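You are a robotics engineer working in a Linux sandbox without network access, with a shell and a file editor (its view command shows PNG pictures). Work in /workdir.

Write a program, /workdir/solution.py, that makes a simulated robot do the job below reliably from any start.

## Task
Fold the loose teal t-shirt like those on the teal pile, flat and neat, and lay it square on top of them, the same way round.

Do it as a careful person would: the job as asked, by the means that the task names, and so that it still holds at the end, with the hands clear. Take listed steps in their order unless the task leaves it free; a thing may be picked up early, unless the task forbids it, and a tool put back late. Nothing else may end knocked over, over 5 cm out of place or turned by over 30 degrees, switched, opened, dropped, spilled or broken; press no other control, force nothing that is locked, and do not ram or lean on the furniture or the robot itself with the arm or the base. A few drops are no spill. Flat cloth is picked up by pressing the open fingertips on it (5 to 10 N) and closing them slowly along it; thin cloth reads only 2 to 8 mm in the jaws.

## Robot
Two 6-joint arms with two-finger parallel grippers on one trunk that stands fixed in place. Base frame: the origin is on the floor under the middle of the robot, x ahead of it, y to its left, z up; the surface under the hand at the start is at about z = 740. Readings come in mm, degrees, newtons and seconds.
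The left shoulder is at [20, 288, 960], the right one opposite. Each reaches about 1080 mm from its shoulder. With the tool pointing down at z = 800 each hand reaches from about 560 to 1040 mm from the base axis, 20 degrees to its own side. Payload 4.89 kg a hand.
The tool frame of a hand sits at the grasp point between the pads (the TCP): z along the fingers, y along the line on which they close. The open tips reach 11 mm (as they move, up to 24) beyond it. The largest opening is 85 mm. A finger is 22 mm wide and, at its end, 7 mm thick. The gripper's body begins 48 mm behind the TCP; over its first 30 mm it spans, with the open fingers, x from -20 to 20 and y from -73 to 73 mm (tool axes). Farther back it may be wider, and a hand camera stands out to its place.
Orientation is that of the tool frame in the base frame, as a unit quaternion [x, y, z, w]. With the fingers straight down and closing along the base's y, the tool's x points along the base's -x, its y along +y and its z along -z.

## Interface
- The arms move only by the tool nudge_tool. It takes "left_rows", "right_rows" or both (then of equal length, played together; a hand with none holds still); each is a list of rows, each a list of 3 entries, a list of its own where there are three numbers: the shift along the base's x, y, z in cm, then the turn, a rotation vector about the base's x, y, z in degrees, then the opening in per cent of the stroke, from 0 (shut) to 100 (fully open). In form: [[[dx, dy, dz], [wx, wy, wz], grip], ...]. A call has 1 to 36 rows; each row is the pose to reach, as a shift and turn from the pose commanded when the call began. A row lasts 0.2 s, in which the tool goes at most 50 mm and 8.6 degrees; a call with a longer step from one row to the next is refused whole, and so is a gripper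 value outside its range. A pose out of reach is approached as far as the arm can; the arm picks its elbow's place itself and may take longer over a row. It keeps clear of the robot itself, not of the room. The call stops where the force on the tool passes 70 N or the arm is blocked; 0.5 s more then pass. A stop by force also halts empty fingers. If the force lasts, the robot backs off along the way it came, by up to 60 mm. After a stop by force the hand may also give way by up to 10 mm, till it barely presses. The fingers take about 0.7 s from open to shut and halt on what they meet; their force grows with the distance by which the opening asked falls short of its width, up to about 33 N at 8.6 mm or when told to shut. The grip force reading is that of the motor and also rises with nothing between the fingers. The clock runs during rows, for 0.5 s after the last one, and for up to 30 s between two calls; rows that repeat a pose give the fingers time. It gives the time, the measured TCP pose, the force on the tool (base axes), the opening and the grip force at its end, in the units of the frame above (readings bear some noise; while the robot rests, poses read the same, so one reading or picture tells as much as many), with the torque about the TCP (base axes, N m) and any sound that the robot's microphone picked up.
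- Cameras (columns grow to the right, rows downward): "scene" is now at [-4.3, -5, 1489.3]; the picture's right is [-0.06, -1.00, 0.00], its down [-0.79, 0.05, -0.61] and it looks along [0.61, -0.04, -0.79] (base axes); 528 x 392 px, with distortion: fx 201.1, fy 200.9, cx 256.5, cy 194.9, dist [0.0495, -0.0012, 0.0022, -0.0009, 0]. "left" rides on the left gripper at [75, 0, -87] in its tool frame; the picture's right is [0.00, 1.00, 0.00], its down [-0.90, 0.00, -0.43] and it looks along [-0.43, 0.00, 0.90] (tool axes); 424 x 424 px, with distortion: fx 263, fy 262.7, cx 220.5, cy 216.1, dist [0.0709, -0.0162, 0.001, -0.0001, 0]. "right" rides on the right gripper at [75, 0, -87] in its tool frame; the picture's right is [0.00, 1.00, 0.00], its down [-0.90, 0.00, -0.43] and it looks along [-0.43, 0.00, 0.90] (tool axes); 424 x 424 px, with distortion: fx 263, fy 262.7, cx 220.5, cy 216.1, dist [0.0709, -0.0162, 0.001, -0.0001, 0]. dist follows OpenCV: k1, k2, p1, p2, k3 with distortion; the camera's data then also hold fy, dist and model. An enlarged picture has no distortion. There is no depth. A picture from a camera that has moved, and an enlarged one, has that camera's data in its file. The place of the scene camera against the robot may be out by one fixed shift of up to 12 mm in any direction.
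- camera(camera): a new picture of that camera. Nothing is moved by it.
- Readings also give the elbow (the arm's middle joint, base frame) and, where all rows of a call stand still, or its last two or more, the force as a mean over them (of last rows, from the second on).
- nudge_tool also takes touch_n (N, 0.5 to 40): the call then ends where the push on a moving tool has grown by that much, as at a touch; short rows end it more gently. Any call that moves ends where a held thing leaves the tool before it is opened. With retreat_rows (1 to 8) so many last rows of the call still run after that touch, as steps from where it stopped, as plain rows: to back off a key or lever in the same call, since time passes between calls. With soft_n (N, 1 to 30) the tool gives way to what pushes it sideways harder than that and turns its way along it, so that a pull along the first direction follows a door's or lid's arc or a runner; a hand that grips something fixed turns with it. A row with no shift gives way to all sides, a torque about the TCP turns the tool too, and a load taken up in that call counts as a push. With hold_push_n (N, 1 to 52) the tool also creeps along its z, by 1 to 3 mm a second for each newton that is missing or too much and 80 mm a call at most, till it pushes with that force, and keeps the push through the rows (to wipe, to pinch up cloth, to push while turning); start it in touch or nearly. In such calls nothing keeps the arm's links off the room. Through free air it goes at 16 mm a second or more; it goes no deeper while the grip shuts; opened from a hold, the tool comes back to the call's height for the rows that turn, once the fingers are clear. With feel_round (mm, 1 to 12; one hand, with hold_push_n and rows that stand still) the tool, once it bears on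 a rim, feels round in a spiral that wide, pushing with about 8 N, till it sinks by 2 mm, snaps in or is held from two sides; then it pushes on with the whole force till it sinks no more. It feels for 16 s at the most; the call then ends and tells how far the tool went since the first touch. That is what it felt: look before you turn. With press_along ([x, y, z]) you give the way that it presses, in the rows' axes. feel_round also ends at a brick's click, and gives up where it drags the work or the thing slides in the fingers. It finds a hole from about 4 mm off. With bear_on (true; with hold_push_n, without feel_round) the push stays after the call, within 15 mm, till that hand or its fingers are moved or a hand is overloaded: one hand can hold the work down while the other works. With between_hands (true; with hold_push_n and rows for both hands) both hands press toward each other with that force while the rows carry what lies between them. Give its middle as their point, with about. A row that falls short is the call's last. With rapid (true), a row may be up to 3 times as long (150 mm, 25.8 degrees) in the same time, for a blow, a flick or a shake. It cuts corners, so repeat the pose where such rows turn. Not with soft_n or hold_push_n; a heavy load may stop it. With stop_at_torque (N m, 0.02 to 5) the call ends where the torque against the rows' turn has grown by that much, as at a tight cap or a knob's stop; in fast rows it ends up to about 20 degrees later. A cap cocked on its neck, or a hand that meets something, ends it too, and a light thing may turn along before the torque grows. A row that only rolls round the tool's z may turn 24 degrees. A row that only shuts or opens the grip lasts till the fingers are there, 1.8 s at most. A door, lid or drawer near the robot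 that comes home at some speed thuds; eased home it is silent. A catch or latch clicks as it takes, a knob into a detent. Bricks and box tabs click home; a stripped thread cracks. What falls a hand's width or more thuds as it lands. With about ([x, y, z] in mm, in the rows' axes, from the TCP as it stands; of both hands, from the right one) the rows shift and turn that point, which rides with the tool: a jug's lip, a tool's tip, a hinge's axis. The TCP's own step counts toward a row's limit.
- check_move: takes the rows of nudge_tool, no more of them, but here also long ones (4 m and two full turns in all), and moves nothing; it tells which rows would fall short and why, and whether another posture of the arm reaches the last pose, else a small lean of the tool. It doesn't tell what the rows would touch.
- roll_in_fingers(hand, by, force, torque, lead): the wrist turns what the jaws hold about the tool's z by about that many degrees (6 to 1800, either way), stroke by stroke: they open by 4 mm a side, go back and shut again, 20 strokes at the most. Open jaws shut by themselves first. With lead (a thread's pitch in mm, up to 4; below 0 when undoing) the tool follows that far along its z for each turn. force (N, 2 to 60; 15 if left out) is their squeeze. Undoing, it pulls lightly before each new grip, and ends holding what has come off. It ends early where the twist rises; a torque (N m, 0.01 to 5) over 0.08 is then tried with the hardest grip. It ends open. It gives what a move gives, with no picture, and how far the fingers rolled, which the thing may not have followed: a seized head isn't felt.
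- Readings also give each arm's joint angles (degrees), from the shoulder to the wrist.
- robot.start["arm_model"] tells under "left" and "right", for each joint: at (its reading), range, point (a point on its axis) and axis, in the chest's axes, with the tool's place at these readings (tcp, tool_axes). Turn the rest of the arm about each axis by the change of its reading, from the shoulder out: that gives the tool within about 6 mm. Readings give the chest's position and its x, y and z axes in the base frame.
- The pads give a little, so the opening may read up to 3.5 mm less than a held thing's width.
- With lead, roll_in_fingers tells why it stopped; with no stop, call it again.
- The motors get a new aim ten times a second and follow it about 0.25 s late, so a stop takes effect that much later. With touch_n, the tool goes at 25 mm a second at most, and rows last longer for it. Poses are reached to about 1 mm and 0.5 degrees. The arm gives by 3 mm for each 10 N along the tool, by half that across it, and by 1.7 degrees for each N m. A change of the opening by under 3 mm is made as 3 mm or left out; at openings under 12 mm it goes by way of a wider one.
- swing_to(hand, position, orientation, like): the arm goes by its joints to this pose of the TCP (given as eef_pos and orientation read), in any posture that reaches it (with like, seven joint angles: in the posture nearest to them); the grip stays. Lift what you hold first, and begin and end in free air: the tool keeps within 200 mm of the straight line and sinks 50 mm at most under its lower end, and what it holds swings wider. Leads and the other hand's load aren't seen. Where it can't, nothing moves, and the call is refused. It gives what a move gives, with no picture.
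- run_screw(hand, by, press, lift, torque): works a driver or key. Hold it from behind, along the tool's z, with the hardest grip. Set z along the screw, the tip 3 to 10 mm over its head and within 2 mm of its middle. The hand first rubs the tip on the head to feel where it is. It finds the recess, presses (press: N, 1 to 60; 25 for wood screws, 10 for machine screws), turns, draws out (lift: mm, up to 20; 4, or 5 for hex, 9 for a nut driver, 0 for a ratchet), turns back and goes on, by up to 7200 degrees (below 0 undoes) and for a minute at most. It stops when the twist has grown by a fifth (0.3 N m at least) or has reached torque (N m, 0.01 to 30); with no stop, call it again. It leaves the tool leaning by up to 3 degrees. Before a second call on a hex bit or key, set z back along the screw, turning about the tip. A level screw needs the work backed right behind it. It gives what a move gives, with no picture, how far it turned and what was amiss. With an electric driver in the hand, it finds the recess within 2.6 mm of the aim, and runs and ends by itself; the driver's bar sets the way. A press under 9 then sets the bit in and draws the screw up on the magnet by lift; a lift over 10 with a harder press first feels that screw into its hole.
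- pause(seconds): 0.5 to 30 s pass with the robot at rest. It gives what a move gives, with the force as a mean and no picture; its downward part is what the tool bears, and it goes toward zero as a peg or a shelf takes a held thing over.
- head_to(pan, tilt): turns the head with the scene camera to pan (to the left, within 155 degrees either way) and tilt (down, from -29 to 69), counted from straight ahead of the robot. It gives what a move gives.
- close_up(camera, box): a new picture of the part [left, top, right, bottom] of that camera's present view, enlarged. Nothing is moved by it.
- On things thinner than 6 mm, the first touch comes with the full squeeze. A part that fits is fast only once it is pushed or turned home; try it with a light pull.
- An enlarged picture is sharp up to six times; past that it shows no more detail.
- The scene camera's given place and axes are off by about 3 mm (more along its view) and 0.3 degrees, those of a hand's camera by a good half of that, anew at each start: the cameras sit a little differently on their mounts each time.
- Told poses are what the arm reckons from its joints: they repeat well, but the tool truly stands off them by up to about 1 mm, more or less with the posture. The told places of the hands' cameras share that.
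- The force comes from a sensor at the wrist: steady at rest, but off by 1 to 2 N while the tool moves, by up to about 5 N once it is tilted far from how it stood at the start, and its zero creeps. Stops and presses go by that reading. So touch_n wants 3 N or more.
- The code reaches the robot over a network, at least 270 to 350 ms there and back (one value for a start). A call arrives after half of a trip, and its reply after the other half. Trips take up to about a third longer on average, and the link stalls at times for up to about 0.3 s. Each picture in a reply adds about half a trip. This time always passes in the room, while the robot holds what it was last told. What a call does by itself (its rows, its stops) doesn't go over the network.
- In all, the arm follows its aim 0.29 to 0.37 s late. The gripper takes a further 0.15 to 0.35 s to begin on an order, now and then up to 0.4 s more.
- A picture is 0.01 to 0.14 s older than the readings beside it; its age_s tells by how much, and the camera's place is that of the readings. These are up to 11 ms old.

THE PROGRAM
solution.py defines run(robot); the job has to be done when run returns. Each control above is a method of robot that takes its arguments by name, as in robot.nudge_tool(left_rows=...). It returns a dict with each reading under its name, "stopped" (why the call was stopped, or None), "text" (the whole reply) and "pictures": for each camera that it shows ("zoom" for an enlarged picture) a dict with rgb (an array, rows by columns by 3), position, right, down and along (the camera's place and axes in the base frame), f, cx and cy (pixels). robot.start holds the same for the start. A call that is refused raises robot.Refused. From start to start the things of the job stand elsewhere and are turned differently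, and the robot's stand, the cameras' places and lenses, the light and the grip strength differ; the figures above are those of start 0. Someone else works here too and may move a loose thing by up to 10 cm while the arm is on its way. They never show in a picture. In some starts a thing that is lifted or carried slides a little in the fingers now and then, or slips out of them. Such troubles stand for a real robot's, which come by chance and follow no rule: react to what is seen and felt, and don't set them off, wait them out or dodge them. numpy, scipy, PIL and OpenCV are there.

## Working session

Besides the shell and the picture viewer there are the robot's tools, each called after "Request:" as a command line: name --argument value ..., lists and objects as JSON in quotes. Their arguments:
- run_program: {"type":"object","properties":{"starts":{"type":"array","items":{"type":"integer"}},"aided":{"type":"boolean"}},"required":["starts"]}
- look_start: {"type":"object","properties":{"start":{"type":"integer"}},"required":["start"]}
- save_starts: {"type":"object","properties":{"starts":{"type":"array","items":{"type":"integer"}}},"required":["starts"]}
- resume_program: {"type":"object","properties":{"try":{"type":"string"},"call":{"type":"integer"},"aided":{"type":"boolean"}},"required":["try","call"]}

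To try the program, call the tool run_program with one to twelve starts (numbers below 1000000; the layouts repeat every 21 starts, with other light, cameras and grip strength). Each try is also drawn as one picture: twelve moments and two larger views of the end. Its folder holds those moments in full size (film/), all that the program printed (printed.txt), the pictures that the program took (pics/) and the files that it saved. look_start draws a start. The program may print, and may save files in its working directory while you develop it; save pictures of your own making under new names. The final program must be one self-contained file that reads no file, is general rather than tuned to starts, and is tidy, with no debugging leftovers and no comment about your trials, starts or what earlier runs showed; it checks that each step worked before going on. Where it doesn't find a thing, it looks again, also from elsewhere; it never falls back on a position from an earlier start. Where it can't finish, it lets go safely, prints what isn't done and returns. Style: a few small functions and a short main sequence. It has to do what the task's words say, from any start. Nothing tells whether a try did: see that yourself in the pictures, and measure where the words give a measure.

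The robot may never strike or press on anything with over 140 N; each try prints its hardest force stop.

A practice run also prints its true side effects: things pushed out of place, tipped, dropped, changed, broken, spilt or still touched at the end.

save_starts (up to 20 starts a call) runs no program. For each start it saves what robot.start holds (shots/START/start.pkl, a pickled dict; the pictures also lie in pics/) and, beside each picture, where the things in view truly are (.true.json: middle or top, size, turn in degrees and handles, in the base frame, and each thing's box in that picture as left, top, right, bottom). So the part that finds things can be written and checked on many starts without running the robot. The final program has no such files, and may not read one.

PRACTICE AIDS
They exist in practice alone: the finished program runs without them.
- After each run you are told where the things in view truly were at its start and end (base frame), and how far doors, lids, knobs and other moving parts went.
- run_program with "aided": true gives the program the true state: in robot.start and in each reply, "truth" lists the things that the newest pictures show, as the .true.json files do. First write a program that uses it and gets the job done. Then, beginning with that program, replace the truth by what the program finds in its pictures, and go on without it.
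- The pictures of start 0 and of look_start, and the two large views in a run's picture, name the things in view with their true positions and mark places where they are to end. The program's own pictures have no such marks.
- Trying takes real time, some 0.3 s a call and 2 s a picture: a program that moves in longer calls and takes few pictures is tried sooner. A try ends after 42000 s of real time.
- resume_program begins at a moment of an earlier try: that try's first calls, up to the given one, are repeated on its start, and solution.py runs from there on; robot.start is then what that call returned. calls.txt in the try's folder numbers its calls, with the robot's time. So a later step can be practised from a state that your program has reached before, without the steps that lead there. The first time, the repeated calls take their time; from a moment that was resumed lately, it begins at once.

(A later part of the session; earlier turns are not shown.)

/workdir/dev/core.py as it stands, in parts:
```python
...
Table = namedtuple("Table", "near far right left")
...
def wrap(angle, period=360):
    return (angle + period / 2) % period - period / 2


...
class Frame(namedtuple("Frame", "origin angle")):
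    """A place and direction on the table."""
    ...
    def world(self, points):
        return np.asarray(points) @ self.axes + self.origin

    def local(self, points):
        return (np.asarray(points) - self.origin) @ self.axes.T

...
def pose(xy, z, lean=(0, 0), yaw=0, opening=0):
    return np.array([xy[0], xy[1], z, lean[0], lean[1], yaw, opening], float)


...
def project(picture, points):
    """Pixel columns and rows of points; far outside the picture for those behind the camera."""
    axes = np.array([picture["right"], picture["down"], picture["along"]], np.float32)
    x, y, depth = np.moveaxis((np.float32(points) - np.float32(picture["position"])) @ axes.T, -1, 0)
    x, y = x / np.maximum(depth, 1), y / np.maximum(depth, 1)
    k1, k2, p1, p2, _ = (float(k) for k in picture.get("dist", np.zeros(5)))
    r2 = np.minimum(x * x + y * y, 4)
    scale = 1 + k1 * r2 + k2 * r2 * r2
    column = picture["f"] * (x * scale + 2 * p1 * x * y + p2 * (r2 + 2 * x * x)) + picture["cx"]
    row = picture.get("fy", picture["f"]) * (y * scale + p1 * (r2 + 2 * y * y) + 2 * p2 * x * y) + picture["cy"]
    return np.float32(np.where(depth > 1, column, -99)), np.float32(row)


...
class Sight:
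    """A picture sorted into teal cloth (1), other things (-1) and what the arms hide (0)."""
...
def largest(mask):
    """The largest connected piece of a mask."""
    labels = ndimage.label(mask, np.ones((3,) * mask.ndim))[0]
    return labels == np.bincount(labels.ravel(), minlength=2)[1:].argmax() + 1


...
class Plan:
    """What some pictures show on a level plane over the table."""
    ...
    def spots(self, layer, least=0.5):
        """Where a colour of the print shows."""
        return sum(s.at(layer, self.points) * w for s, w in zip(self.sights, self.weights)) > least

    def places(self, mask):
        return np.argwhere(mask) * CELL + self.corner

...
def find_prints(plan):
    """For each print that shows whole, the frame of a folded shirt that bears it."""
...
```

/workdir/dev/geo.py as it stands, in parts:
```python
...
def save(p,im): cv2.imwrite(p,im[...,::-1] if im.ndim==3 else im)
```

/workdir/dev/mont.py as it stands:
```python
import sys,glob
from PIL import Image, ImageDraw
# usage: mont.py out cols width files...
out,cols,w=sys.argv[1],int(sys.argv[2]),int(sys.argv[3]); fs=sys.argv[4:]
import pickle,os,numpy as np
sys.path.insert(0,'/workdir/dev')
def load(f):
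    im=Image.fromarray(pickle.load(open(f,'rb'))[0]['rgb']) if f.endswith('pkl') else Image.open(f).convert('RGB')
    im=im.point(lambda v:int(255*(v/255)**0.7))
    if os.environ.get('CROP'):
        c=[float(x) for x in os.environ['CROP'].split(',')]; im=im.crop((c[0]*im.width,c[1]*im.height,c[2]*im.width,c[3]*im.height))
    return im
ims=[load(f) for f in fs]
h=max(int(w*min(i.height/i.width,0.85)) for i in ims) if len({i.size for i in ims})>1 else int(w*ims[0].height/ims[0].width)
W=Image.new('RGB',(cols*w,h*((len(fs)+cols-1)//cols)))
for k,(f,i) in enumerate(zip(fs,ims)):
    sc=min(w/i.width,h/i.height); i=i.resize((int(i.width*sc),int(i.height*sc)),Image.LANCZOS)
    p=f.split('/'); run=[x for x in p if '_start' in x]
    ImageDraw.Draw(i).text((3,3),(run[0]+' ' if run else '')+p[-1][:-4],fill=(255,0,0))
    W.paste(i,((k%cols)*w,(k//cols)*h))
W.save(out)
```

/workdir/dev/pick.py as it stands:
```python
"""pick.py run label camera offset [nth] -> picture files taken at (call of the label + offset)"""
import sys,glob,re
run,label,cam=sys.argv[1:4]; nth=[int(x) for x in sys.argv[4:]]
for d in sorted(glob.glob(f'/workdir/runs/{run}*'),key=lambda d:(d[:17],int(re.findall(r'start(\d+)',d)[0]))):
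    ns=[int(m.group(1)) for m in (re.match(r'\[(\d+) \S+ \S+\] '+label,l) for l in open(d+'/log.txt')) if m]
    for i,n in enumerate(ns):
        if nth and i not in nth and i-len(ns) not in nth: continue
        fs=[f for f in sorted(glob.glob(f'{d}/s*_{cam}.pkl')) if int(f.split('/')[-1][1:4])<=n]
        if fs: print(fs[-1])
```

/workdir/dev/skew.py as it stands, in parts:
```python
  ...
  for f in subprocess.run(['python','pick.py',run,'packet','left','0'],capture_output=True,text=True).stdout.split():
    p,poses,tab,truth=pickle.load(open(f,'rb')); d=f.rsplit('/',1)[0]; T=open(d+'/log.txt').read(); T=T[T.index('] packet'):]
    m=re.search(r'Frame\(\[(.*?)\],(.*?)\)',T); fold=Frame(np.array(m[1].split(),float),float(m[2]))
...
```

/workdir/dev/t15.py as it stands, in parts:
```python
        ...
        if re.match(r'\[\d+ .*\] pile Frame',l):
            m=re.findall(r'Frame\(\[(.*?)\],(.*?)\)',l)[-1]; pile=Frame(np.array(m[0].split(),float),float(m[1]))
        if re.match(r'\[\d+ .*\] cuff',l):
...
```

View /tmp/a.png

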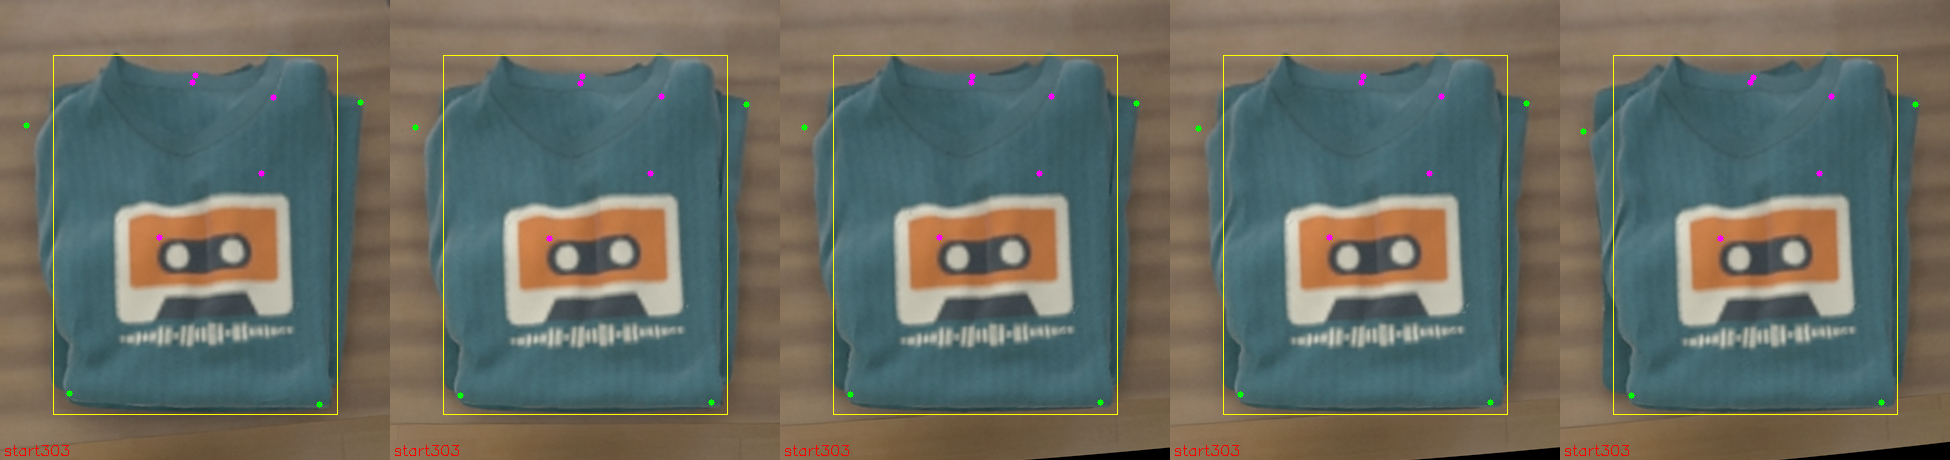

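```bash
cd /workdir/dev; cp core_v15.py core.py; cat > t17.py <<'E'
import glob,re,sys,numpy as np
np.set_printoptions(linewidth=200,suppress=True,precision=2)
for d in sorted(sum((glob.glob(f'/workdir/runs/{r}_*') for r in sys.argv[1:]),[])):
    L=open(d+'/log.txt').read().split('\n')
    for i,l in enumerate(L):
        if '] half' in l:
            j=next(k for k in range(i,len(L)) if '] flap' in L[k])
            st=[re.findall(r'([lr])(\[.*?\]) w([\d.]+) F(\[.*?\])',x) for x in L[i+1:j] if '  . ' in x]
            a,b=st[-2],st[-1]
            pr=next((re.search(r'print \[\s*(\S+)',x)[1] for x in L[j:] if '] print' in x),None)
            print(a[0][2],b[0][2],'|',a[1][2],b[1][2],'|',d[-3:],'L%d'%(int(d[-3:])%21),len(st),a[0][1],a[1][1],a[0][3],'off',pr,re.search(r'Frame.*?\)',l)[0])
E
python t17.py 013 014 015 | sort -n
```

```text
2.9 2.9 | 5.8 5.1 | 274 L1 3 [432, -375, 769, -13, -1, 27] [624, -385, 769, -30, 8, -2] [2.8, -0.3, 6.9] off -1.4 Frame([535. -12.],267.7)
3.2 3.2 | 6.5 3.5 | 289 L16 3 [683, -229, 768, 6, 6, -1] [493, -223, 768, 12, 6, -1] [0.0, -0.6, 6.6] off 10.9 Frame([601. 146.],268.5)
3.6 3.2 | 3.2 3.2 | 260 L8 3 [730, -271, 769, 30, 5, -2] [536, -263, 766, 49, 4, -2] [-2.3, 1.1, 6.9] off 9.2 Frame([663.  98.],268.0)
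3.6 3.6 | 2.8 2.8 | 267 L15 3 [541, -115, 768, -12, 6, -2] [372, -110, 768, 1, 6, -2] [1.1, 1.6, 7.0] off 15. Frame([458. 239.],268.4)
3.6 3.6 | 4.3 4.3 | 272 L20 3 [584, -70, 768, -6, 6, 0] [391, -69, 768, 0, 7, 0] [-1.5, 0.0, 6.1] off 14.8 Frame([488. 296.],270.0)
4.0 3.2 | 4.4 4.4 | 264 L12 3 [555, -255, 768, 0, 6, -1] [369, -250, 768, 1, 6, -1] [0.9, 1.0, 5.9] off -3.1 Frame([473. 113.],268.5)
4.0 3.6 | 5.2 4.8 | 303 L9 3 [735, -272, 768, 30, 5, -3] [549, -262, 767, 48, 4, -3] [0.1, 1.1, 7.8] off 11.6 Frame([670. 104.],267.1)
4.0 3.6 | 6.1 5.5 | 257 L5 3 [550, -303, 767, 0, 6, -1] [362, -298, 768, 0, 6, -1] [0.2, 0.9, 6.9] off 9.1 Frame([467.  69.],268.5)
4.1 3.5 | 4.3 4.1 | 295 L1 3 [442, -372, 768, -7, 0, 37] [637, -383, 768, -24, 8, -2] [1.0, 1.1, 6.3] off 15.9 Frame([551.  -9.],267.3)
4.1 3.5 | 7.6 6.8 | 290 L17 3 [381, -464, 769, -27, -24, 47] [562, -483, 768, -24, 7, -3] [-1.8, -0.2, 8.3] off 23.4 Frame([ 481. -107.],267.3)
4.3 4.3 | 6.5 4.8 | 269 L17 3 [375, -467, 769, -27, -24, 47] [554, -488, 768, -24, 8, -3] [0.5, 0.9, 7.0] off 15.5 Frame([ 476. -114.],267.0)
4.4 2.3 | 2.9 2.9 | 303 L9 3 [719, -269, 769, 30, 4, -3] [541, -260, 767, 49, 4, -2] [0.3, -1.7, 6.6] off -10.3 Frame([662. 106.],267.6)
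4.4 4.0 | 6.8 4.4 | 307 L13 3 [672, -158, 768, 0, 6, -3] [487, -148, 769, 6, 6, -3] [-0.1, -0.2, 7.5] off 12. Frame([596. 211.],267.2)
4.4 4.1 | 5.3 3.6 | 301 L7 3 [539, -184, 768, 0, 6, 0] [368, -183, 769, 12, 6, 0] [-0.2, 1.3, 6.9] off 16.4 Frame([464. 188.],269.9)
4.5 3.9 | 6.9 4.8 | 306 L12 3 [558, -249, 768, 0, 6, 0] [373, -247, 768, 0, 6, 0] [-0.4, 0.5, 7.8] off 6.1 Frame([467. 123.],269.7)
4.5 4.0 | 6.0 4.8 | 308 L14 3 [478, -431, 767, 3, -12, -81] [668, -440, 767, -12, 6, -1] [3.9, 0.6, 6.8] off 0. Frame([578. -67.],269.1)
4.8 4.5 | 5.2 4.5 | 294 L0 3 [542, -254, 767, 0, 6, -1] [370, -249, 769, 6, 6, -2] [-0.4, 1.2, 7.9] off 6.4 Frame([461. 118.],268.4)
4.9 4.9 | 4.5 3.8 | 255 L3 3 [562, -127, 768, 0, 6, -1] [373, -122, 768, 6, 6, -1] [0.2, 1.1, 6.8] off 1.4 Frame([478. 242.],268.7)
5.1 4.4 | 4.0 4.0 | 263 L11 3 [555, -303, 768, 0, 6, -1] [368, -302, 767, 0, 6, -1] [-2.4, 1.0, 6.9] off 2. Frame([465.  66.],269.3)
5.2 2.9 | 3.9 3.9 | 304 L10 3 [375, -325, 769, -24, 7, -1] [571, -330, 768, -36, 7, -1] [-0.6, 4.8, 6.8] off -5.6 Frame([472.  40.],268.6)
5.6 3.3 | 5.0 5.0 | 253 L1 3 [437, -375, 768, -7, 0, 39] [639, -382, 768, -18, 7, -2] [0.0, -0.1, 6.9] off 3.1 Frame([544. -16.],268.5)
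6.0 5.2 | 6.0 5.6 | 252 L0 3 [558, -253, 768, 0, 6, 0] [376, -252, 768, 0, 6, 0] [0.1, 0.5, 6.7] off 10.9 Frame([466. 116.],270.0)
6.1 5.1 | 6.7 6.1 | 300 L6 3 [558, -226, 768, 0, 6, 0] [371, -225, 768, 0, 6, 0] [-0.5, 0.3, 7.5] off 0. Frame([464. 144.],270.2)
6.4 4.8 | 6.4 4.8 | 298 L4 3 [560, -184, 768, 0, 6, 0] [373, -184, 767, 0, 6, 0] [-0.5, 1.5, 6.3] off 9.5 Frame([466. 189.],270.0)
6.4 4.8 | 6.8 5.2 | 266 L14 3 [493, -431, 771, -11, -22, 67] [676, -447, 767, -12, 7, -2] [1.9, 0.3, 6.8] off None Frame([596. -74.],267.6)
6.4 5.6 | 6.8 4.8 | 288 L15 3 [564, -127, 768, 0, 6, 0] [382, -127, 768, 6, 6, 1] [-0.9, 0.6, 7.0] off 9.8 Frame([472. 243.],270.4)
6.7 4.8 | 5.6 5.3 | 296 L2 3 [560, -47, 768, -6, 6, -1] [370, -42, 768, 0, 6, -1] [-1.0, 0.5, 7.2] off 11.4 Frame([472. 328.],268.6)
6.8 4.8 | 6.0 5.6 | 292 L19 3 [555, -166, 769, 0, 6, -2] [372, -161, 768, 6, 6, -2] [-0.4, 0.6, 7.1] off 0. Frame([471. 205.],268.6)
7.2 6.0 | 6.0 4.4 | 293 L20 3 [574, -74, 767, -12, 6, -1] [392, -70, 768, 0, 6, -1] [-2.0, 1.8, 8.0] off 19.2 Frame([490. 299.],268.8)
7.3 6.5 | 5.9 4.9 | 291 L18 3 [566, -152, 768, 0, 6, 0] [376, -151, 768, 6, 6, 0] [-1.0, -0.7, 7.6] off 1.3 Frame([473. 220.],269.8)
7.5 6.7 | 6.4 4.3 | 275 L2 3 [554, -41, 768, -12, 7, -1] [372, -36, 769, 0, 6, -1] [-1.2, 0.1, 6.1] off 12.1 Frame([467. 333.],268.6)
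8.0 7.2 | 6.5 5.5 | 287 L14 3 [497, -442, 768, 8, -17, -73] [682, -459, 768, -6, 7, -3] [3.8, 0.0, 6.7] off 19.1 Frame([609. -85.],267.2)
8.1 4.3 | 6.1 5.2 | 311 L17 3 [378, -469, 769, -27, -24, 48] [560, -486, 769, -24, 7, -2] [2.3, 0.7, 7.5] off 20.6 Frame([ 473. -110.],268.0)
```

```bash
cd /workdir; sed -n '/\] stacked/,$p' runs/015_start308/log.txt | cut -c1-190; ls runs/015_start308/film; cd dev; python mont.py /tmp/a.png 4 480 $(ls ../runs/015_start308/s0[7-9]*_right.pkl)
```

```text
[70 220s 5] stacked [(array([23.6,  7.4]), 4.328868588533538)] [-181.9 -154.4] [189.6 149.4]
[70 220s 5] push 0 266.94
[71 224s 5]   . l[440, 401, 1150, 0, 0, 0] w85.2 F[0.3, -0.4, -0.4] r[375, -276, 803, 8, -2, -14] w85.2 F[0.5, 0.4, 0.5]
[72 227s 5]   . l[440, 400, 1150, 0, 0, 0] w85.2 F[0.5, -0.1, -0.8] r[376, -276, 758, 8, -2, -13] w85.2 F[0.8, 0.3, 0.4]
[73 231s 5]   . l[440, 401, 1150, 0, 0, 0] w85.2 F[0.7, 0.1, -0.3] r[668, -346, 760, 8, -2, -13] w86.0 F[-6.3, 1.9, 9.3]
[74 234s 5]   . l[440, 400, 1150, 0, 0, 0] w85.2 F[-0.1, 0.0, -0.1] r[749, -395, 1197, 5, 0, 0] w85.2 F[0.2, 0.6, -0.2]
[75 234s 5] pile Frame([ 890. -387.],-10.2) Frame([ 884. -395.],-11.2) 0.69
[75 234s 5] push 1 -321.36
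[76 238s 5]   . l[440, 400, 1150, 0, 0, 0] w85.2 F[0.6, 0.0, -0.6] r[929, -212, 800, 0, 0, 76] w85.2 F[0.8, 0.3, 0.5]
[77 241s 5]   . l[440, 400, 1150, 0, 0, 0] w85.2 F[0.7, -0.6, -0.2] r[928, -212, 755, 0, 0, 76] w85.2 F[0.3, -0.1, 0.9]
[78 246s 5]   . l[440, 400, 1150, 0, 0, 0] w85.2 F[0.3, 0.1, -0.6] r[844, -557, 757, 0, 0, 76] w85.2 F[1.3, 2.5, 0.6]
[79 250s 5]   . l[439, 400, 1150, 0, 0, 0] w85.2 F[0.5, 0.4, 0.1] r[696, -690, 1200, 5, -2, 0] w85.2 F[0.7, 0.4, -0.2]
[80 250s 5] pile Frame([ 813. -700.],-10.5) Frame([ 809. -704.],-11.0) 0.64
[80 250s 5] push 0 -22.50
[81 254s 5]   . l[441, 400, 1150, 0, 0, 0] w85.2 F[0.4, 0.1, 0.0] r[1038, -759, 806, 39, -10, -14] w85.2 F[0.8, 0.8, -0.1]
[82 258s 5]   . l[441, 400, 1150, 0, 0, 0] w85.2 F[0.2, 0.1, -0.1] r[1037, -760, 769, 38, -9, -14] w85.2 F[-0.4, 0.4, 3.5] !! stopped in row 10 (right hand): the force on the tool changed by
[83 259s 5]   . l[441, 401, 1150, 0, 0, 0] w85.2 F[0.2, 0.1, -0.1] r[984, -747, 768, 37, -9, -14] w85.2 F[7.9, -1.1, 12.7]
[84 263s 5]   . l[440, 400, 1150, 0, 0, 0] w85.2 F[0.5, 0.6, -0.2] r[694, -690, 1192, 6, -1, 0] w85.2 F[0.3, 0.1, 0.0]
[85 263s 5] pile Frame([ 810. -698.],-9.7) Frame([ 781. -699.],-13.3) 0.75
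[85 263s 5] END ok
00_0s.png
01_21s.png
02_37s.png
03_53s.png
04_70s.png
05_94s.png
06_106s.png
07_129s.png
08_158s.png
09_195s.png
10_234s.png
11_264s.png
```

View /tmp/a.png

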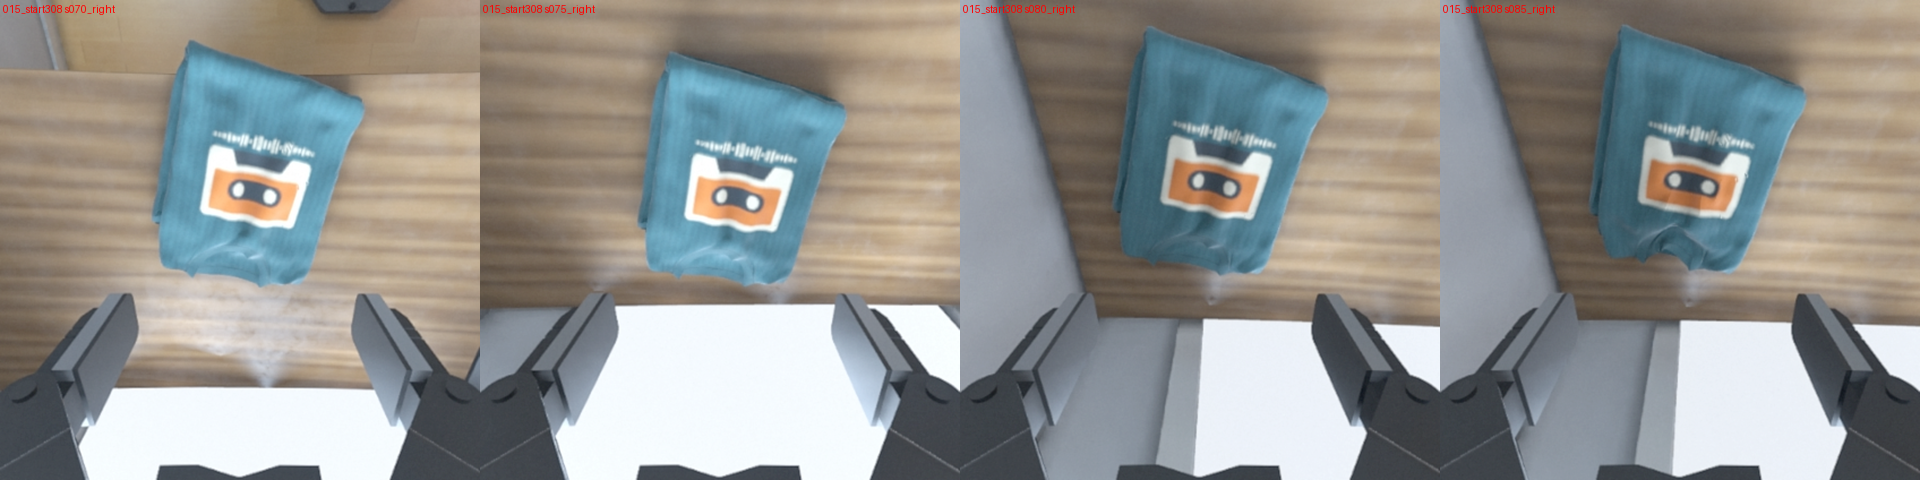

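View /workdir/runs/015_start308/film.png

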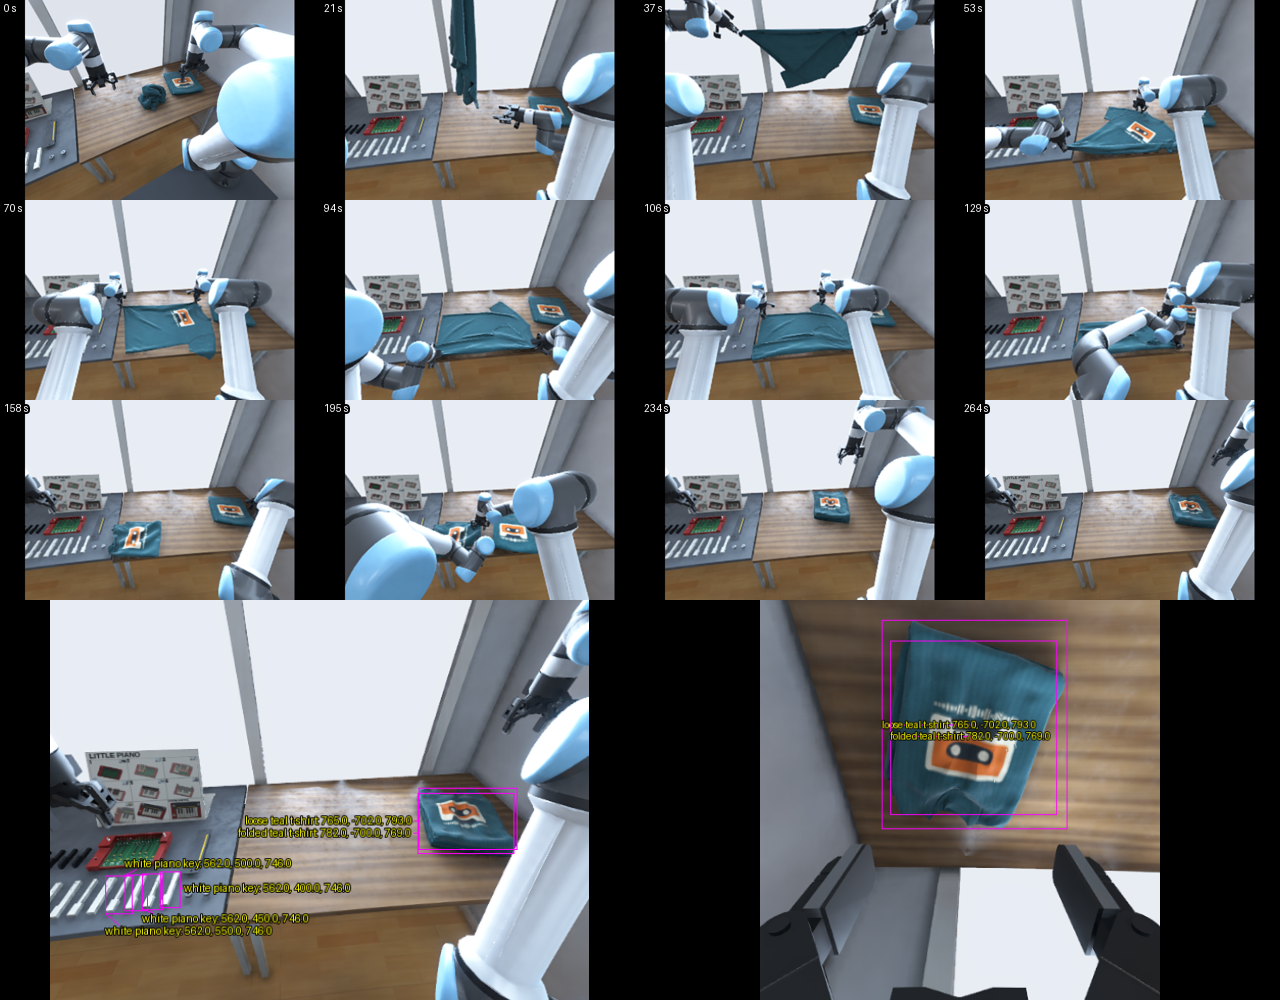

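```bash
cd /workdir/dev
cat > ends.py <<'E'
# start: (pile x, y, turn, neck x, y) truly at the end
ENDS={294:(542,-496,-72,700,-450),295:(646,-602,-98,816,-617),296:(541,-251,-94,703,-286),298:(515,-434,-68,673,-377),300:(424,-448,-83,597,-422),
301:(515,-425,-99,694,-462),303:(804,-471,-96,975,-472),304:(646,-654,-83,798,-637),306:(535,-456,-88,698,-442),307:(703,-377,-80,863,-352),308:(782,-700,-104,914,-745),311:(526,-758,-77,706,-708)}
E
cat > end.py <<'E'
"""end.py run: the last right-hand picture of each try, in the frame of the pile's true place at the end"""
import sys,glob,json,numpy as np,cv2,geo
from core import *
from ends import ENDS
ims=[]
for d in sorted(glob.glob(f'/workdir/runs/{sys.argv[1]}_start*')):
    n=int(d.split('start')[1]); x,y,t,nx,ny=ENDS[n]; pile=Frame(np.array([x,y],float),t+90)
    f=sorted(glob.glob(d+'/pics/*_right.png'))[-1]; p=json.load(open(f[:-3]+'json')); p['rgb']=cv2.imread(f)[...,::-1].copy()
    cam=np.array(p['position']); poses={'left':pose((440,400),1150,opening=85),'right':pose((-900,-900),100)}
    s=Sight(p,poses); tab=Table(x-300,x+300,y-300,y+300)
    def E(z):
        plan=Plan([s],tab,z); return pile.local(plan.places(largest(plan.cloth)))
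    lo,hi=E(779),E(795); pr=find_prints(Plan([s],tab,797))
    a0,a1,b0,b1=hi[:,0].min(),lo[:,0].max(),lo[:,1].min(),lo[:,1].max()
    print(n,'along %4.0f %4.0f across %4.0f %4.0f size %3.0f x %3.0f'%(a0,a1,b0,b1,a1-a0,b1-b0),'neck',pile.local([nx,ny]).round(),'print',[(pile.local(q.origin).round().tolist(),round(float(wrap(q.angle-pile.angle)),1)) for q in pr],'camera',pile.local(cam[:2]).round())
    A,B=np.meshgrid(np.arange(230,-230,-1.),np.arange(195,-195,-1.),indexing='ij'); P=np.dstack([pile.world(np.dstack([A,B])),0*A+787])
    im=cv2.remap(p['rgb'],*project(p,P),cv2.INTER_CUBIC); g=np.float32(im); im=np.uint8(np.clip((g/np.median(g[100:400,80:300,1]))**.9*135,0,255)); px=lambda a,b:(int(195-b),int(230-a))
    cv2.rectangle(im,px(186,143),px(-186,-143),(255,255,0),1); cv2.circle(im,px(*pile.local([nx,ny])),3,(255,0,255),-1)
    cv2.putText(im,str(n),(3,455),0,.6,(255,0,0),2); ims.append(im)
c=4; ims+=[ims[0]*0]*(-len(ims)%c); geo.save('/tmp/a.png',np.vstack([np.hstack(ims[i:i+c]) for i in range(0,len(ims),c)]))
E
python end.py 015
```

```text
294 along -191  179 across -150  142 size 371 x 292 neck [164.  -5.] print [([-1.0, -11.0], 5.6)] camera [-141.   44.]
295 along -187  194 across -140  145 size 380 x 285 neck [170.   9.] print [([16.0, 5.0], 4.8)] camera [-127.  -25.]
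296 along -191  187 across -151  149 size 378 x 301 neck [164. -24.] print [([8.0, -13.0], -3.7)] camera [-146.  -11.]
298 along -192  184 across -152  165 size 376 x 317 neck [168.  -6.] print [([6.0, -4.0], 1.2)] camera [-138.   55.]
300 along -180  189 across -149  154 size 369 x 304 neck [175.   5.] print [([15.0, 2.0], 6.2)] camera [-73.   2.]
301 along -181  192 across -145  140 size 374 x 285 neck [183.  -9.] print [([26.0, -7.0], 1.2)] camera [-142.  -27.]
303 along -181  194 across -147  150 size 375 x 297 neck [170.  17.] print [([13.0, 5.0], 9.3)] camera [-132.  -20.]
304 along -179  175 across -159  146 size 354 x 305 neck [153.  -2.] print [([4.0, -12.0], 1.2)] camera [-138.   13.]
306 along -179  186 across -150  154 size 365 x 304 neck [163.   8.] print [([5.0, 8.0], 2.5)] camera [-144.    6.]
307 along -189  180 across -140  141 size 369 x 282 neck [162.  -3.] print [([10.0, 2.0], -0.6)] camera [-147.   23.]
308 along -182  185 across -157  145 size 367 x 302 neck [139. -12.] print [([20.0, 7.0], 4.3)] camera [-169.  -30.]
311 along -185  200 across -144  141 size 385 x 285 neck [187.   8.] print [([30.0, -5.0], 6.2)] camera [-135.   29.]
```

View /tmp/a.png

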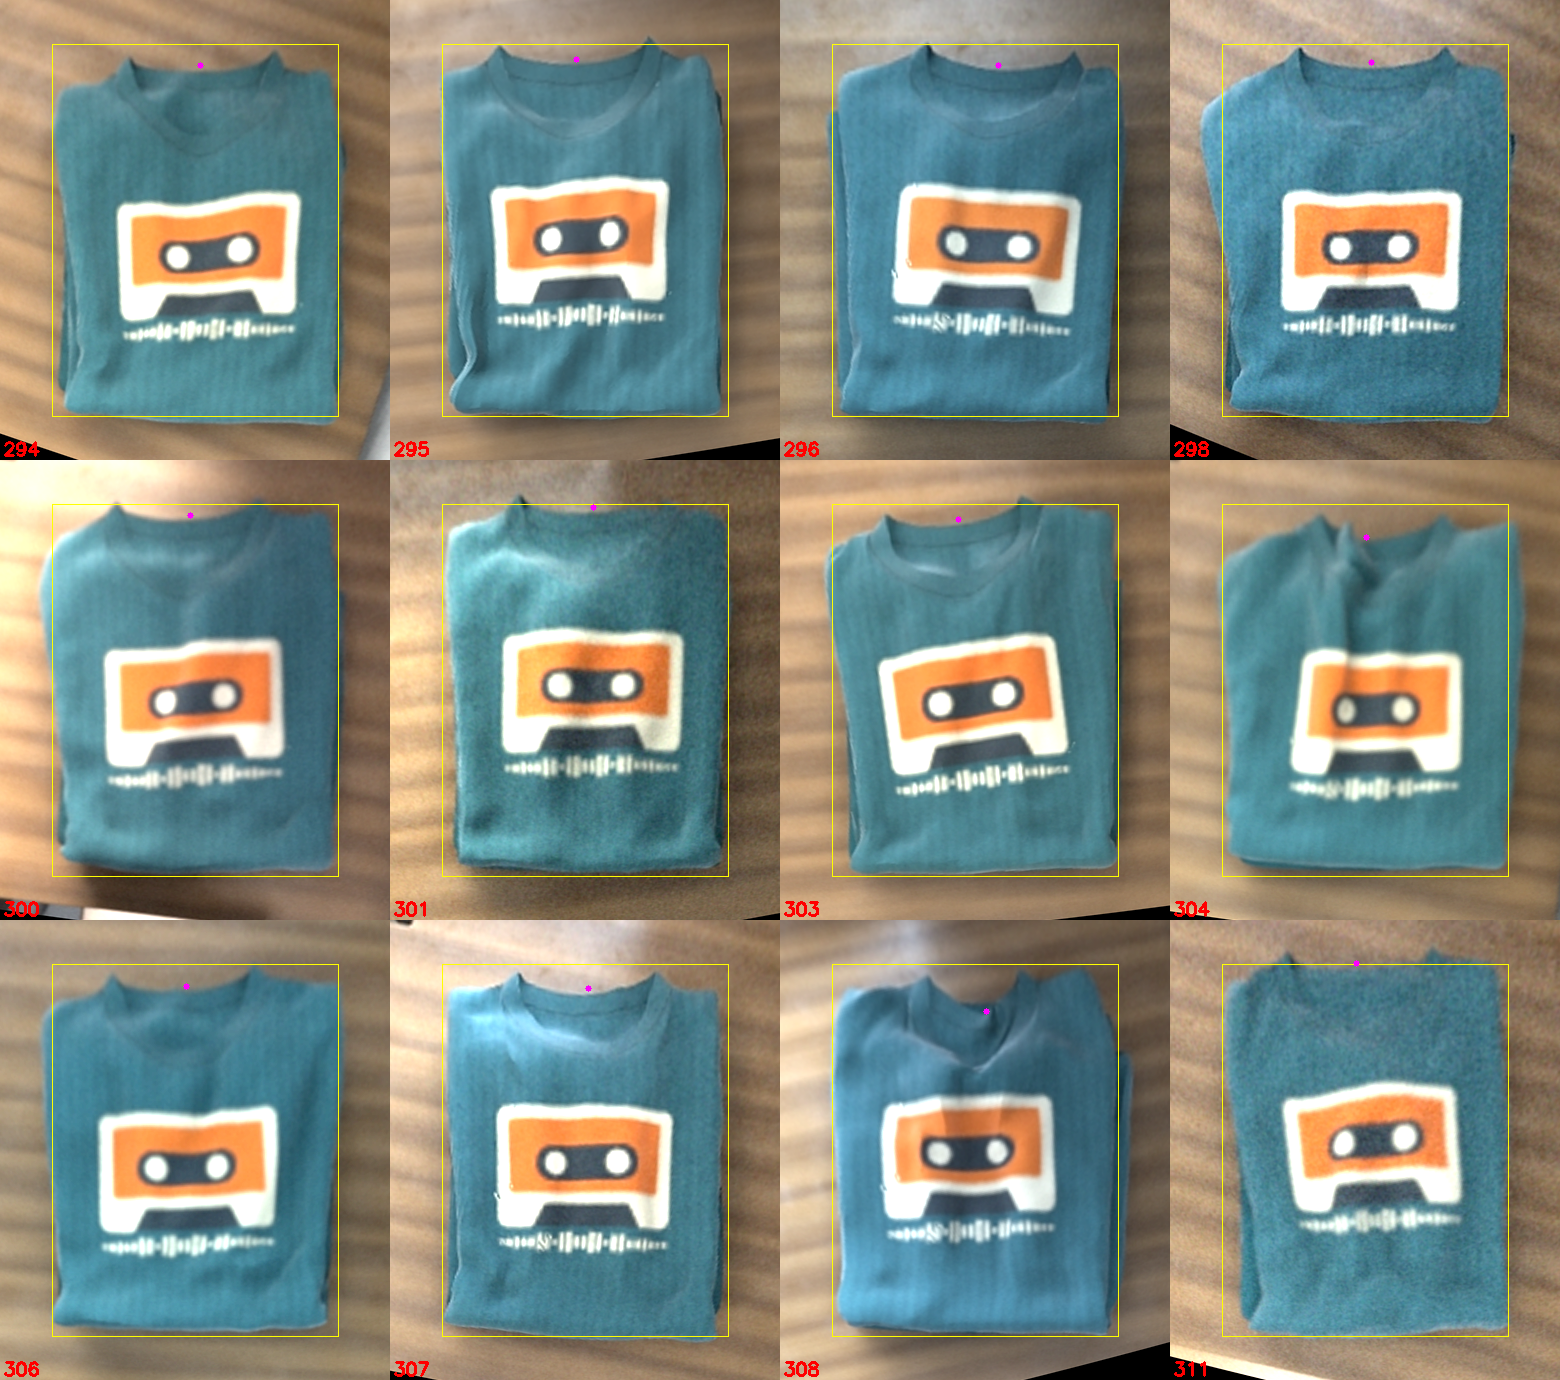

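```bash
cd /workdir/dev; for v in 8 9 10 11 12; do echo "== v$v"; sed -n '/^def fold_in_half/,/^def /p' core_v$v.py | grep -E 'end =|corners|pinch|turn_over'; done; python - <<'E'
import glob,re
for r in ('008','009','010','011','012'):
    out=[]
    for d in sorted(glob.glob(f'/workdir/runs/{r}_*')):
        L=open(d+'/log.txt').read().split('\n')
        for i,l in enumerate(L):
            if '] half' in l:
                j=next((k for k in range(i,len(L)) if '] flap' in L[k]),None)
                if j is None: continue
                st=[re.findall(r' w([\d.]+) F',x) for x in L[i+1:j] if '  . ' in x]
                out.append('%s>%s,%s>%s'%(st[-2][0],st[-1][0],st[-2][1],st[-1][1]))
    print(r,' '.join(out))
E
```

```text
== v8
    end = np.mean([ends_of_line(plan, line, across)[1] for across in (-110, 110)]) - 20
    corners = line.world([[end, across] for across in sides_at(plan, line, end - 30) + [END_INSET, -END_INSET]])
    places = min((dict(zip(SIDE, order)) for order in (corners, corners[::-1])),
    pinch_places(rig, places, line.angle + 90, 50, TABLE_Z + 4, slack=90)
    return Frame(line.origin, line.angle + 180), turn_over(rig, line, 45, 32)
== v9
    end = np.mean([ends_of_line(plan, line, across)[1] for across in (-105, 105)]) - END_DEPTH
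    corners = line.world([[end, across] for across in sides_at(plan, line, end - 30) + [END_INSET, -END_INSET]])
    places = min((dict(zip(SIDE, order)) for order in (corners, corners[::-1])),
    pinch_places(rig, places, 2.0, yaw=line.angle + 90, opening=60, surface=TABLE_Z + 4, slack=90)
    if turn_over(rig, line, arch=0.9, short=SLACK + 50, drop=SLACK, height=32):
== v10
    end = np.mean([ends_of_line(plan, line, across)[1] for across in (-105, 105)]) - 22
    corners = line.world([[end, across] for across in sides_at(plan, line, end - 30) + [30, -30]])
    places = min((dict(zip(SIDE, order)) for order in (corners, corners[::-1])),
    pinch_places(rig, places, 2.5, yaw=line.angle + 90, opening=54, surface=TABLE_Z + 4, slack=90, toe=-6 * line.axes[0])
    if turn_over(rig, line, short=45, height=32, skew=BIAS / 190 * np.sign(line.axes[1, 0]), drag=drag):
== v11
    end = np.mean([ends_of_line(plan, line, across)[1] for across in (-105, 105)]) - 22
    corners = line.world([[end, across] for across in sides_at(plan, line, end - 30) + [30, -30]])
    places = min((dict(zip(SIDE, order)) for order in (corners, corners[::-1])),
    if (pinch_places(rig, places, 2.5, yaw=line.angle + 90, opening=54, surface=TABLE_Z + 4, slack=90, toe=-6 * line.axes[0])
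            and turn_over(rig, line, arch=ARCH, short=SHORT, drop=DROP, height=32, drag=drag)):
== v12
    end = np.mean([ends_of_line(plan, line, across)[1] for across in (-105, 105)]) - 22
    corners = line.world([[end, across] for across in sides_at(plan, line, end - 30) + [30, -30]])
    places = min((dict(zip(SIDE, order)) for order in (corners, corners[::-1])),
    if (pinch_places(rig, places, 2.5, yaw=line.angle + 90, opening=54, surface=TABLE_Z + 4, slack=90, toe=-6 * line.axes[0])
            and turn_over(rig, line, arch=ARCH, short=SHORT, drop=DROP, height=32, drag=drag)):
008 
009 Traceback (most recent call last):
  File "<stdin>", line 11, in <module>
IndexError: list index out of range
```

```bash
cd /workdir/dev; cat > t18.py <<'E'
"""packet views of runs, in the fold's frame, with half-fold jaws"""
import glob,re,sys,pickle,numpy as np,cv2,geo
from core import *
ims=[]
for d in sorted(sum((glob.glob(f'/workdir/runs/{r}_*') for r in sys.argv[1:]),[])):
    L=open(d+'/log.txt').read().split('\n')
    for i,l in enumerate(L):
        if '] packet' in l:
            n=int(l[1:].split()[0]); m=re.findall(r'Frame\(\[(.*?)\],(.*?)\)',l)[-1]; fr=Frame(np.array(m[0].split(),float),float(m[1]))
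            p=pickle.load(open(f'{d}/s{n:03d}_left.pkl','rb'))[0]
            j=max(k for k in range(i) if '] flap' in L[k]); h=max(k for k in range(j) if '] half' in L[k]); st=[re.findall(r' w([\d.]+) F',x) for x in L[h+1:j] if '  . ' in x]
            A,B=np.meshgrid(np.arange(400,-20,-1.4),np.arange(165,-165,-1.4),indexing='ij'); P=np.dstack([fr.world(np.dstack([A,B])),0*A+757])
            g=np.float32(cv2.remap(p['rgb'],*project(p,P),cv2.INTER_CUBIC)); im=np.uint8(np.clip((g/np.median(g[60:280,50:190,1]))**1.2*125,0,255))
            cv2.putText(im,d[-3:]+' %s>%s %s>%s'%(st[-2][0],st[-1][0],st[-2][1],st[-1][1]),(2,296),0,.45,(255,255,0),1); ims.append(im)
c=8; ims+=[ims[0]*0]*(-len(ims)%c); geo.save('/tmp/a.png',np.vstack([np.hstack(ims[i:i+c]) for i in range(0,len(ims),c)]))
E
python t18.py 013 014 015
```

```text
(no output)
```

View /tmp/a.png

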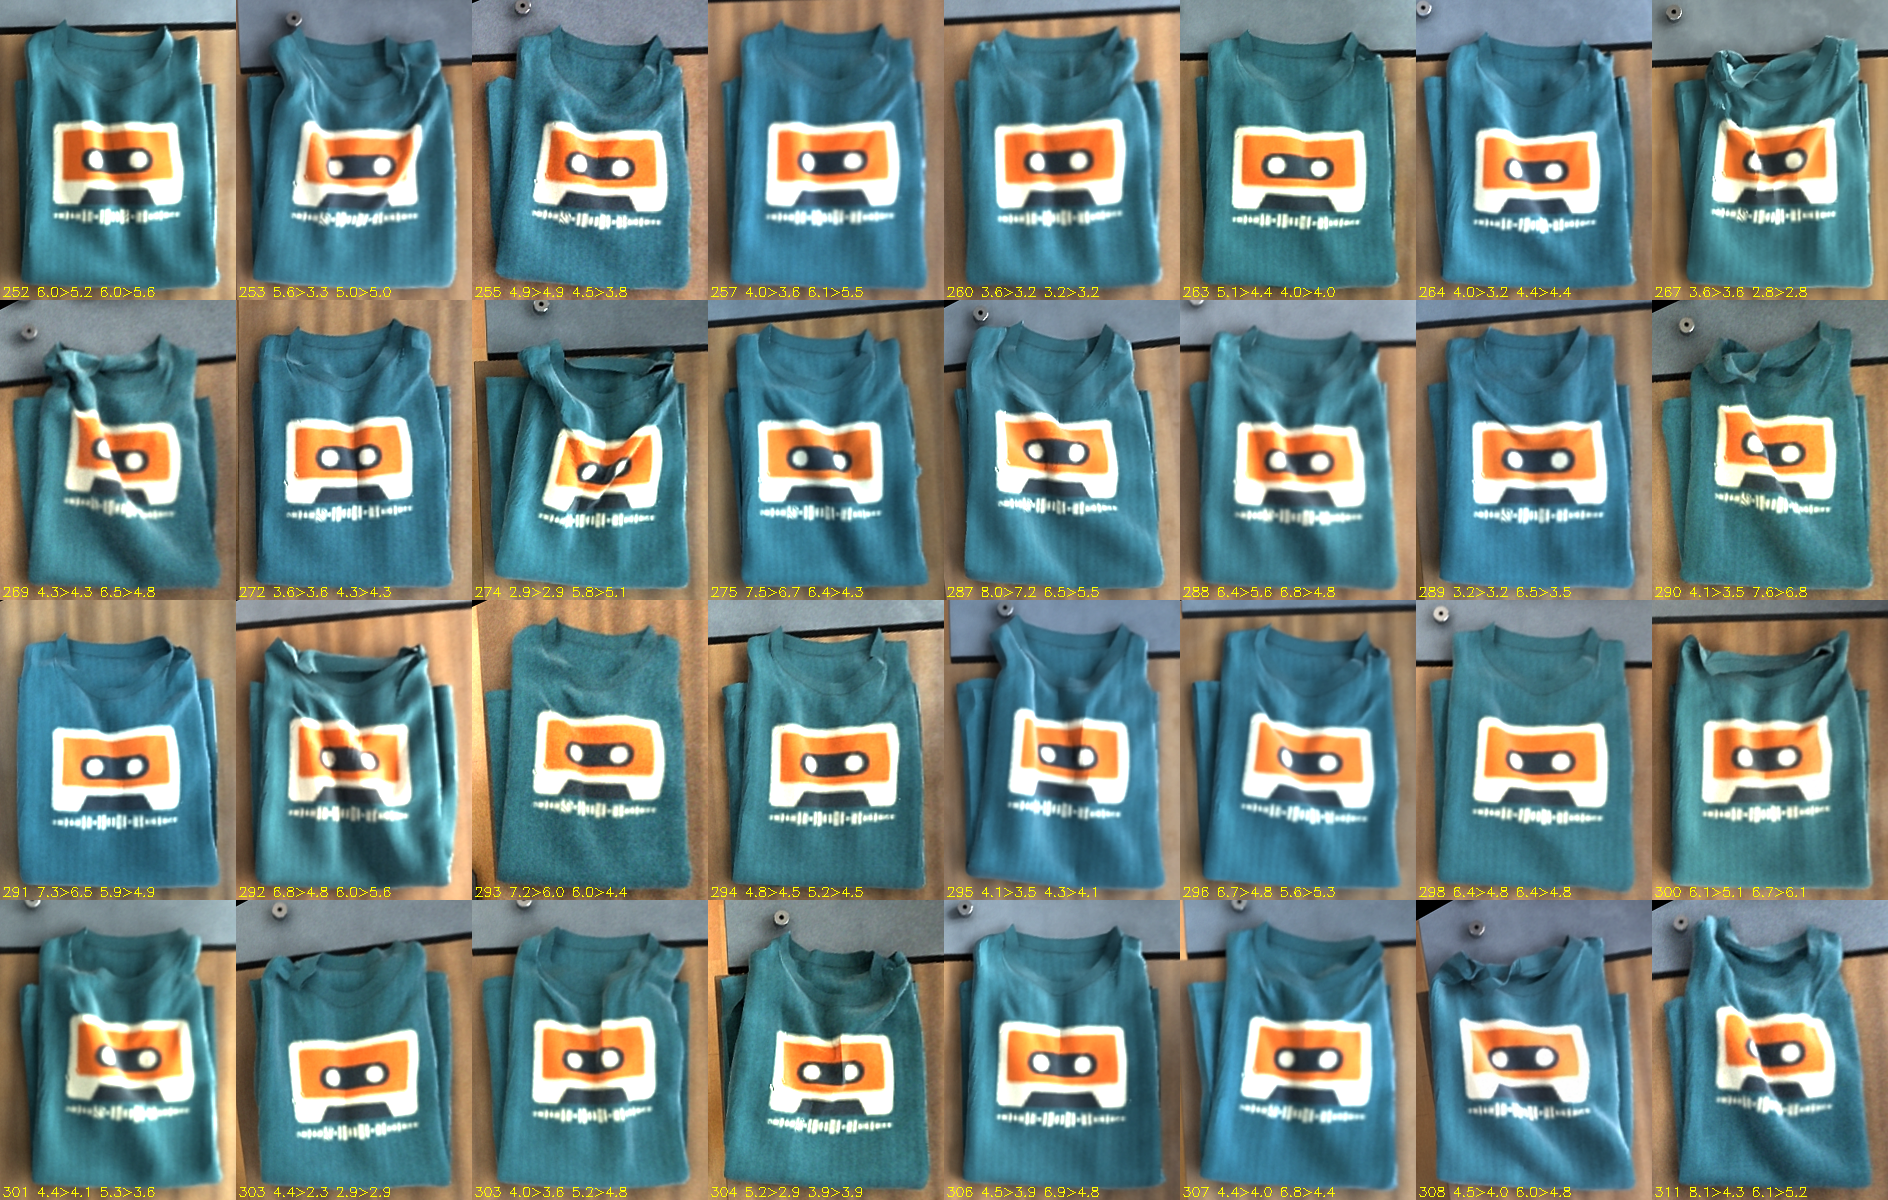

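```bash
cd /workdir/dev; cat > t19.py <<'E'
import sys,subprocess,pickle,numpy as np
from core import *
out=[]
for run in sys.argv[1:]:
  for label,z in (('stacked',797),):
    for f in subprocess.run(['python','pick.py',run,label,'right','0'],capture_output=True,text=True).stdout.split():
        p,poses,tab,truth=pickle.load(open(f,'rb')); plan=Plan([Sight(p,poses)],tab,z); pr=find_prints(plan)[0]
        o=pr.local(plan.places(ndimage.binary_fill_holes(ndimage.binary_closing(plan.spots("orange",0.27),iterations=3))))
        c=pr.local(plan.places(plan.spots("cream"))); 
        out.append((round(float(o[:,1].std()*12**.5)),f.split('/')[-2],'ptp',np.ptp(o,axis=0).round(),'area',len(o)*6.25//100,'cream',np.ptp(c,axis=0).round(),'h',round(float(o[:,0].std()*12**.5))))
for o in sorted(out,key=lambda o:o[0]): print(*o)
E
python t19.py 013 014 015
```

```text
133 014_start292 ptp [ 72. 134.] area 92.0 cream [142. 161.] h 70
135 015_start304 ptp [ 75. 138.] area 94.0 cream [147. 168.] h 70
135 015_start308 ptp [ 74. 140.] area 92.0 cream [145. 169.] h 68
139 015_start311 ptp [ 76. 142.] area 97.0 cream [144. 169.] h 69
140 013_start269 ptp [ 75. 142.] area 97.0 cream [143. 167.] h 69
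141 014_start290 ptp [ 73. 143.] area 97.0 cream [142. 171.] h 69
143 014_start291 ptp [ 73. 149.] area 96.0 cream [139. 182.] h 67
144 015_start295 ptp [ 75. 149.] area 102.0 cream [144. 175.] h 71
145 014_start274 ptp [ 74. 145.] area 97.0 cream [144. 173.] h 69
145 015_start303 ptp [ 76. 146.] area 103.0 cream [145. 176.] h 71
145 015_start307 ptp [ 75. 148.] area 106.0 cream [145. 172.] h 73
146 013_start272 ptp [ 75. 150.] area 102.0 cream [144. 176.] h 71
146 014_start287 ptp [ 75. 149.] area 100.0 cream [147. 178.] h 69
147 013_start257 ptp [ 71. 149.] area 100.0 cream [142. 175.] h 68
147 015_start306 ptp [ 70. 148.] area 99.0 cream [140. 178.] h 68
148 013_start255 ptp [ 74. 152.] area 102.0 cream [143. 181.] h 69
148 013_start267 ptp [ 70. 150.] area 98.0 cream [140. 178.] h 67
149 013_start263 ptp [ 75. 154.] area 107.0 cream [145. 182.] h 71
149 013_start264 ptp [ 72. 150.] area 103.0 cream [142. 177.] h 69
149 015_start300 ptp [ 74. 153.] area 104.0 cream [141. 178.] h 70
149 015_start301 ptp [ 74. 151.] area 104.0 cream [145. 178.] h 70
150 014_start288 ptp [ 73. 151.] area 105.0 cream [144. 179.] h 70
150 015_start298 ptp [ 72. 151.] area 102.0 cream [142. 178.] h 69
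151 013_start252 ptp [ 74. 152.] area 107.0 cream [143. 179.] h 71
151 013_start260 ptp [ 78. 152.] area 106.0 cream [145. 179.] h 71
151 015_start296 ptp [ 71. 152.] area 103.0 cream [143. 177.] h 69
152 014_start293 ptp [ 75. 153.] area 109.0 cream [147. 178.] h 72
152 015_start294 ptp [ 76. 157.] area 105.0 cream [142. 186.] h 70
153 014_start275 ptp [ 71. 155.] area 103.0 cream [141. 184.] h 68
153 014_start289 ptp [ 73. 157.] area 108.0 cream [141. 186.] h 71
162 013_start253 ptp [ 68. 146.] area 60.0 cream [138. 179.] h 69
```

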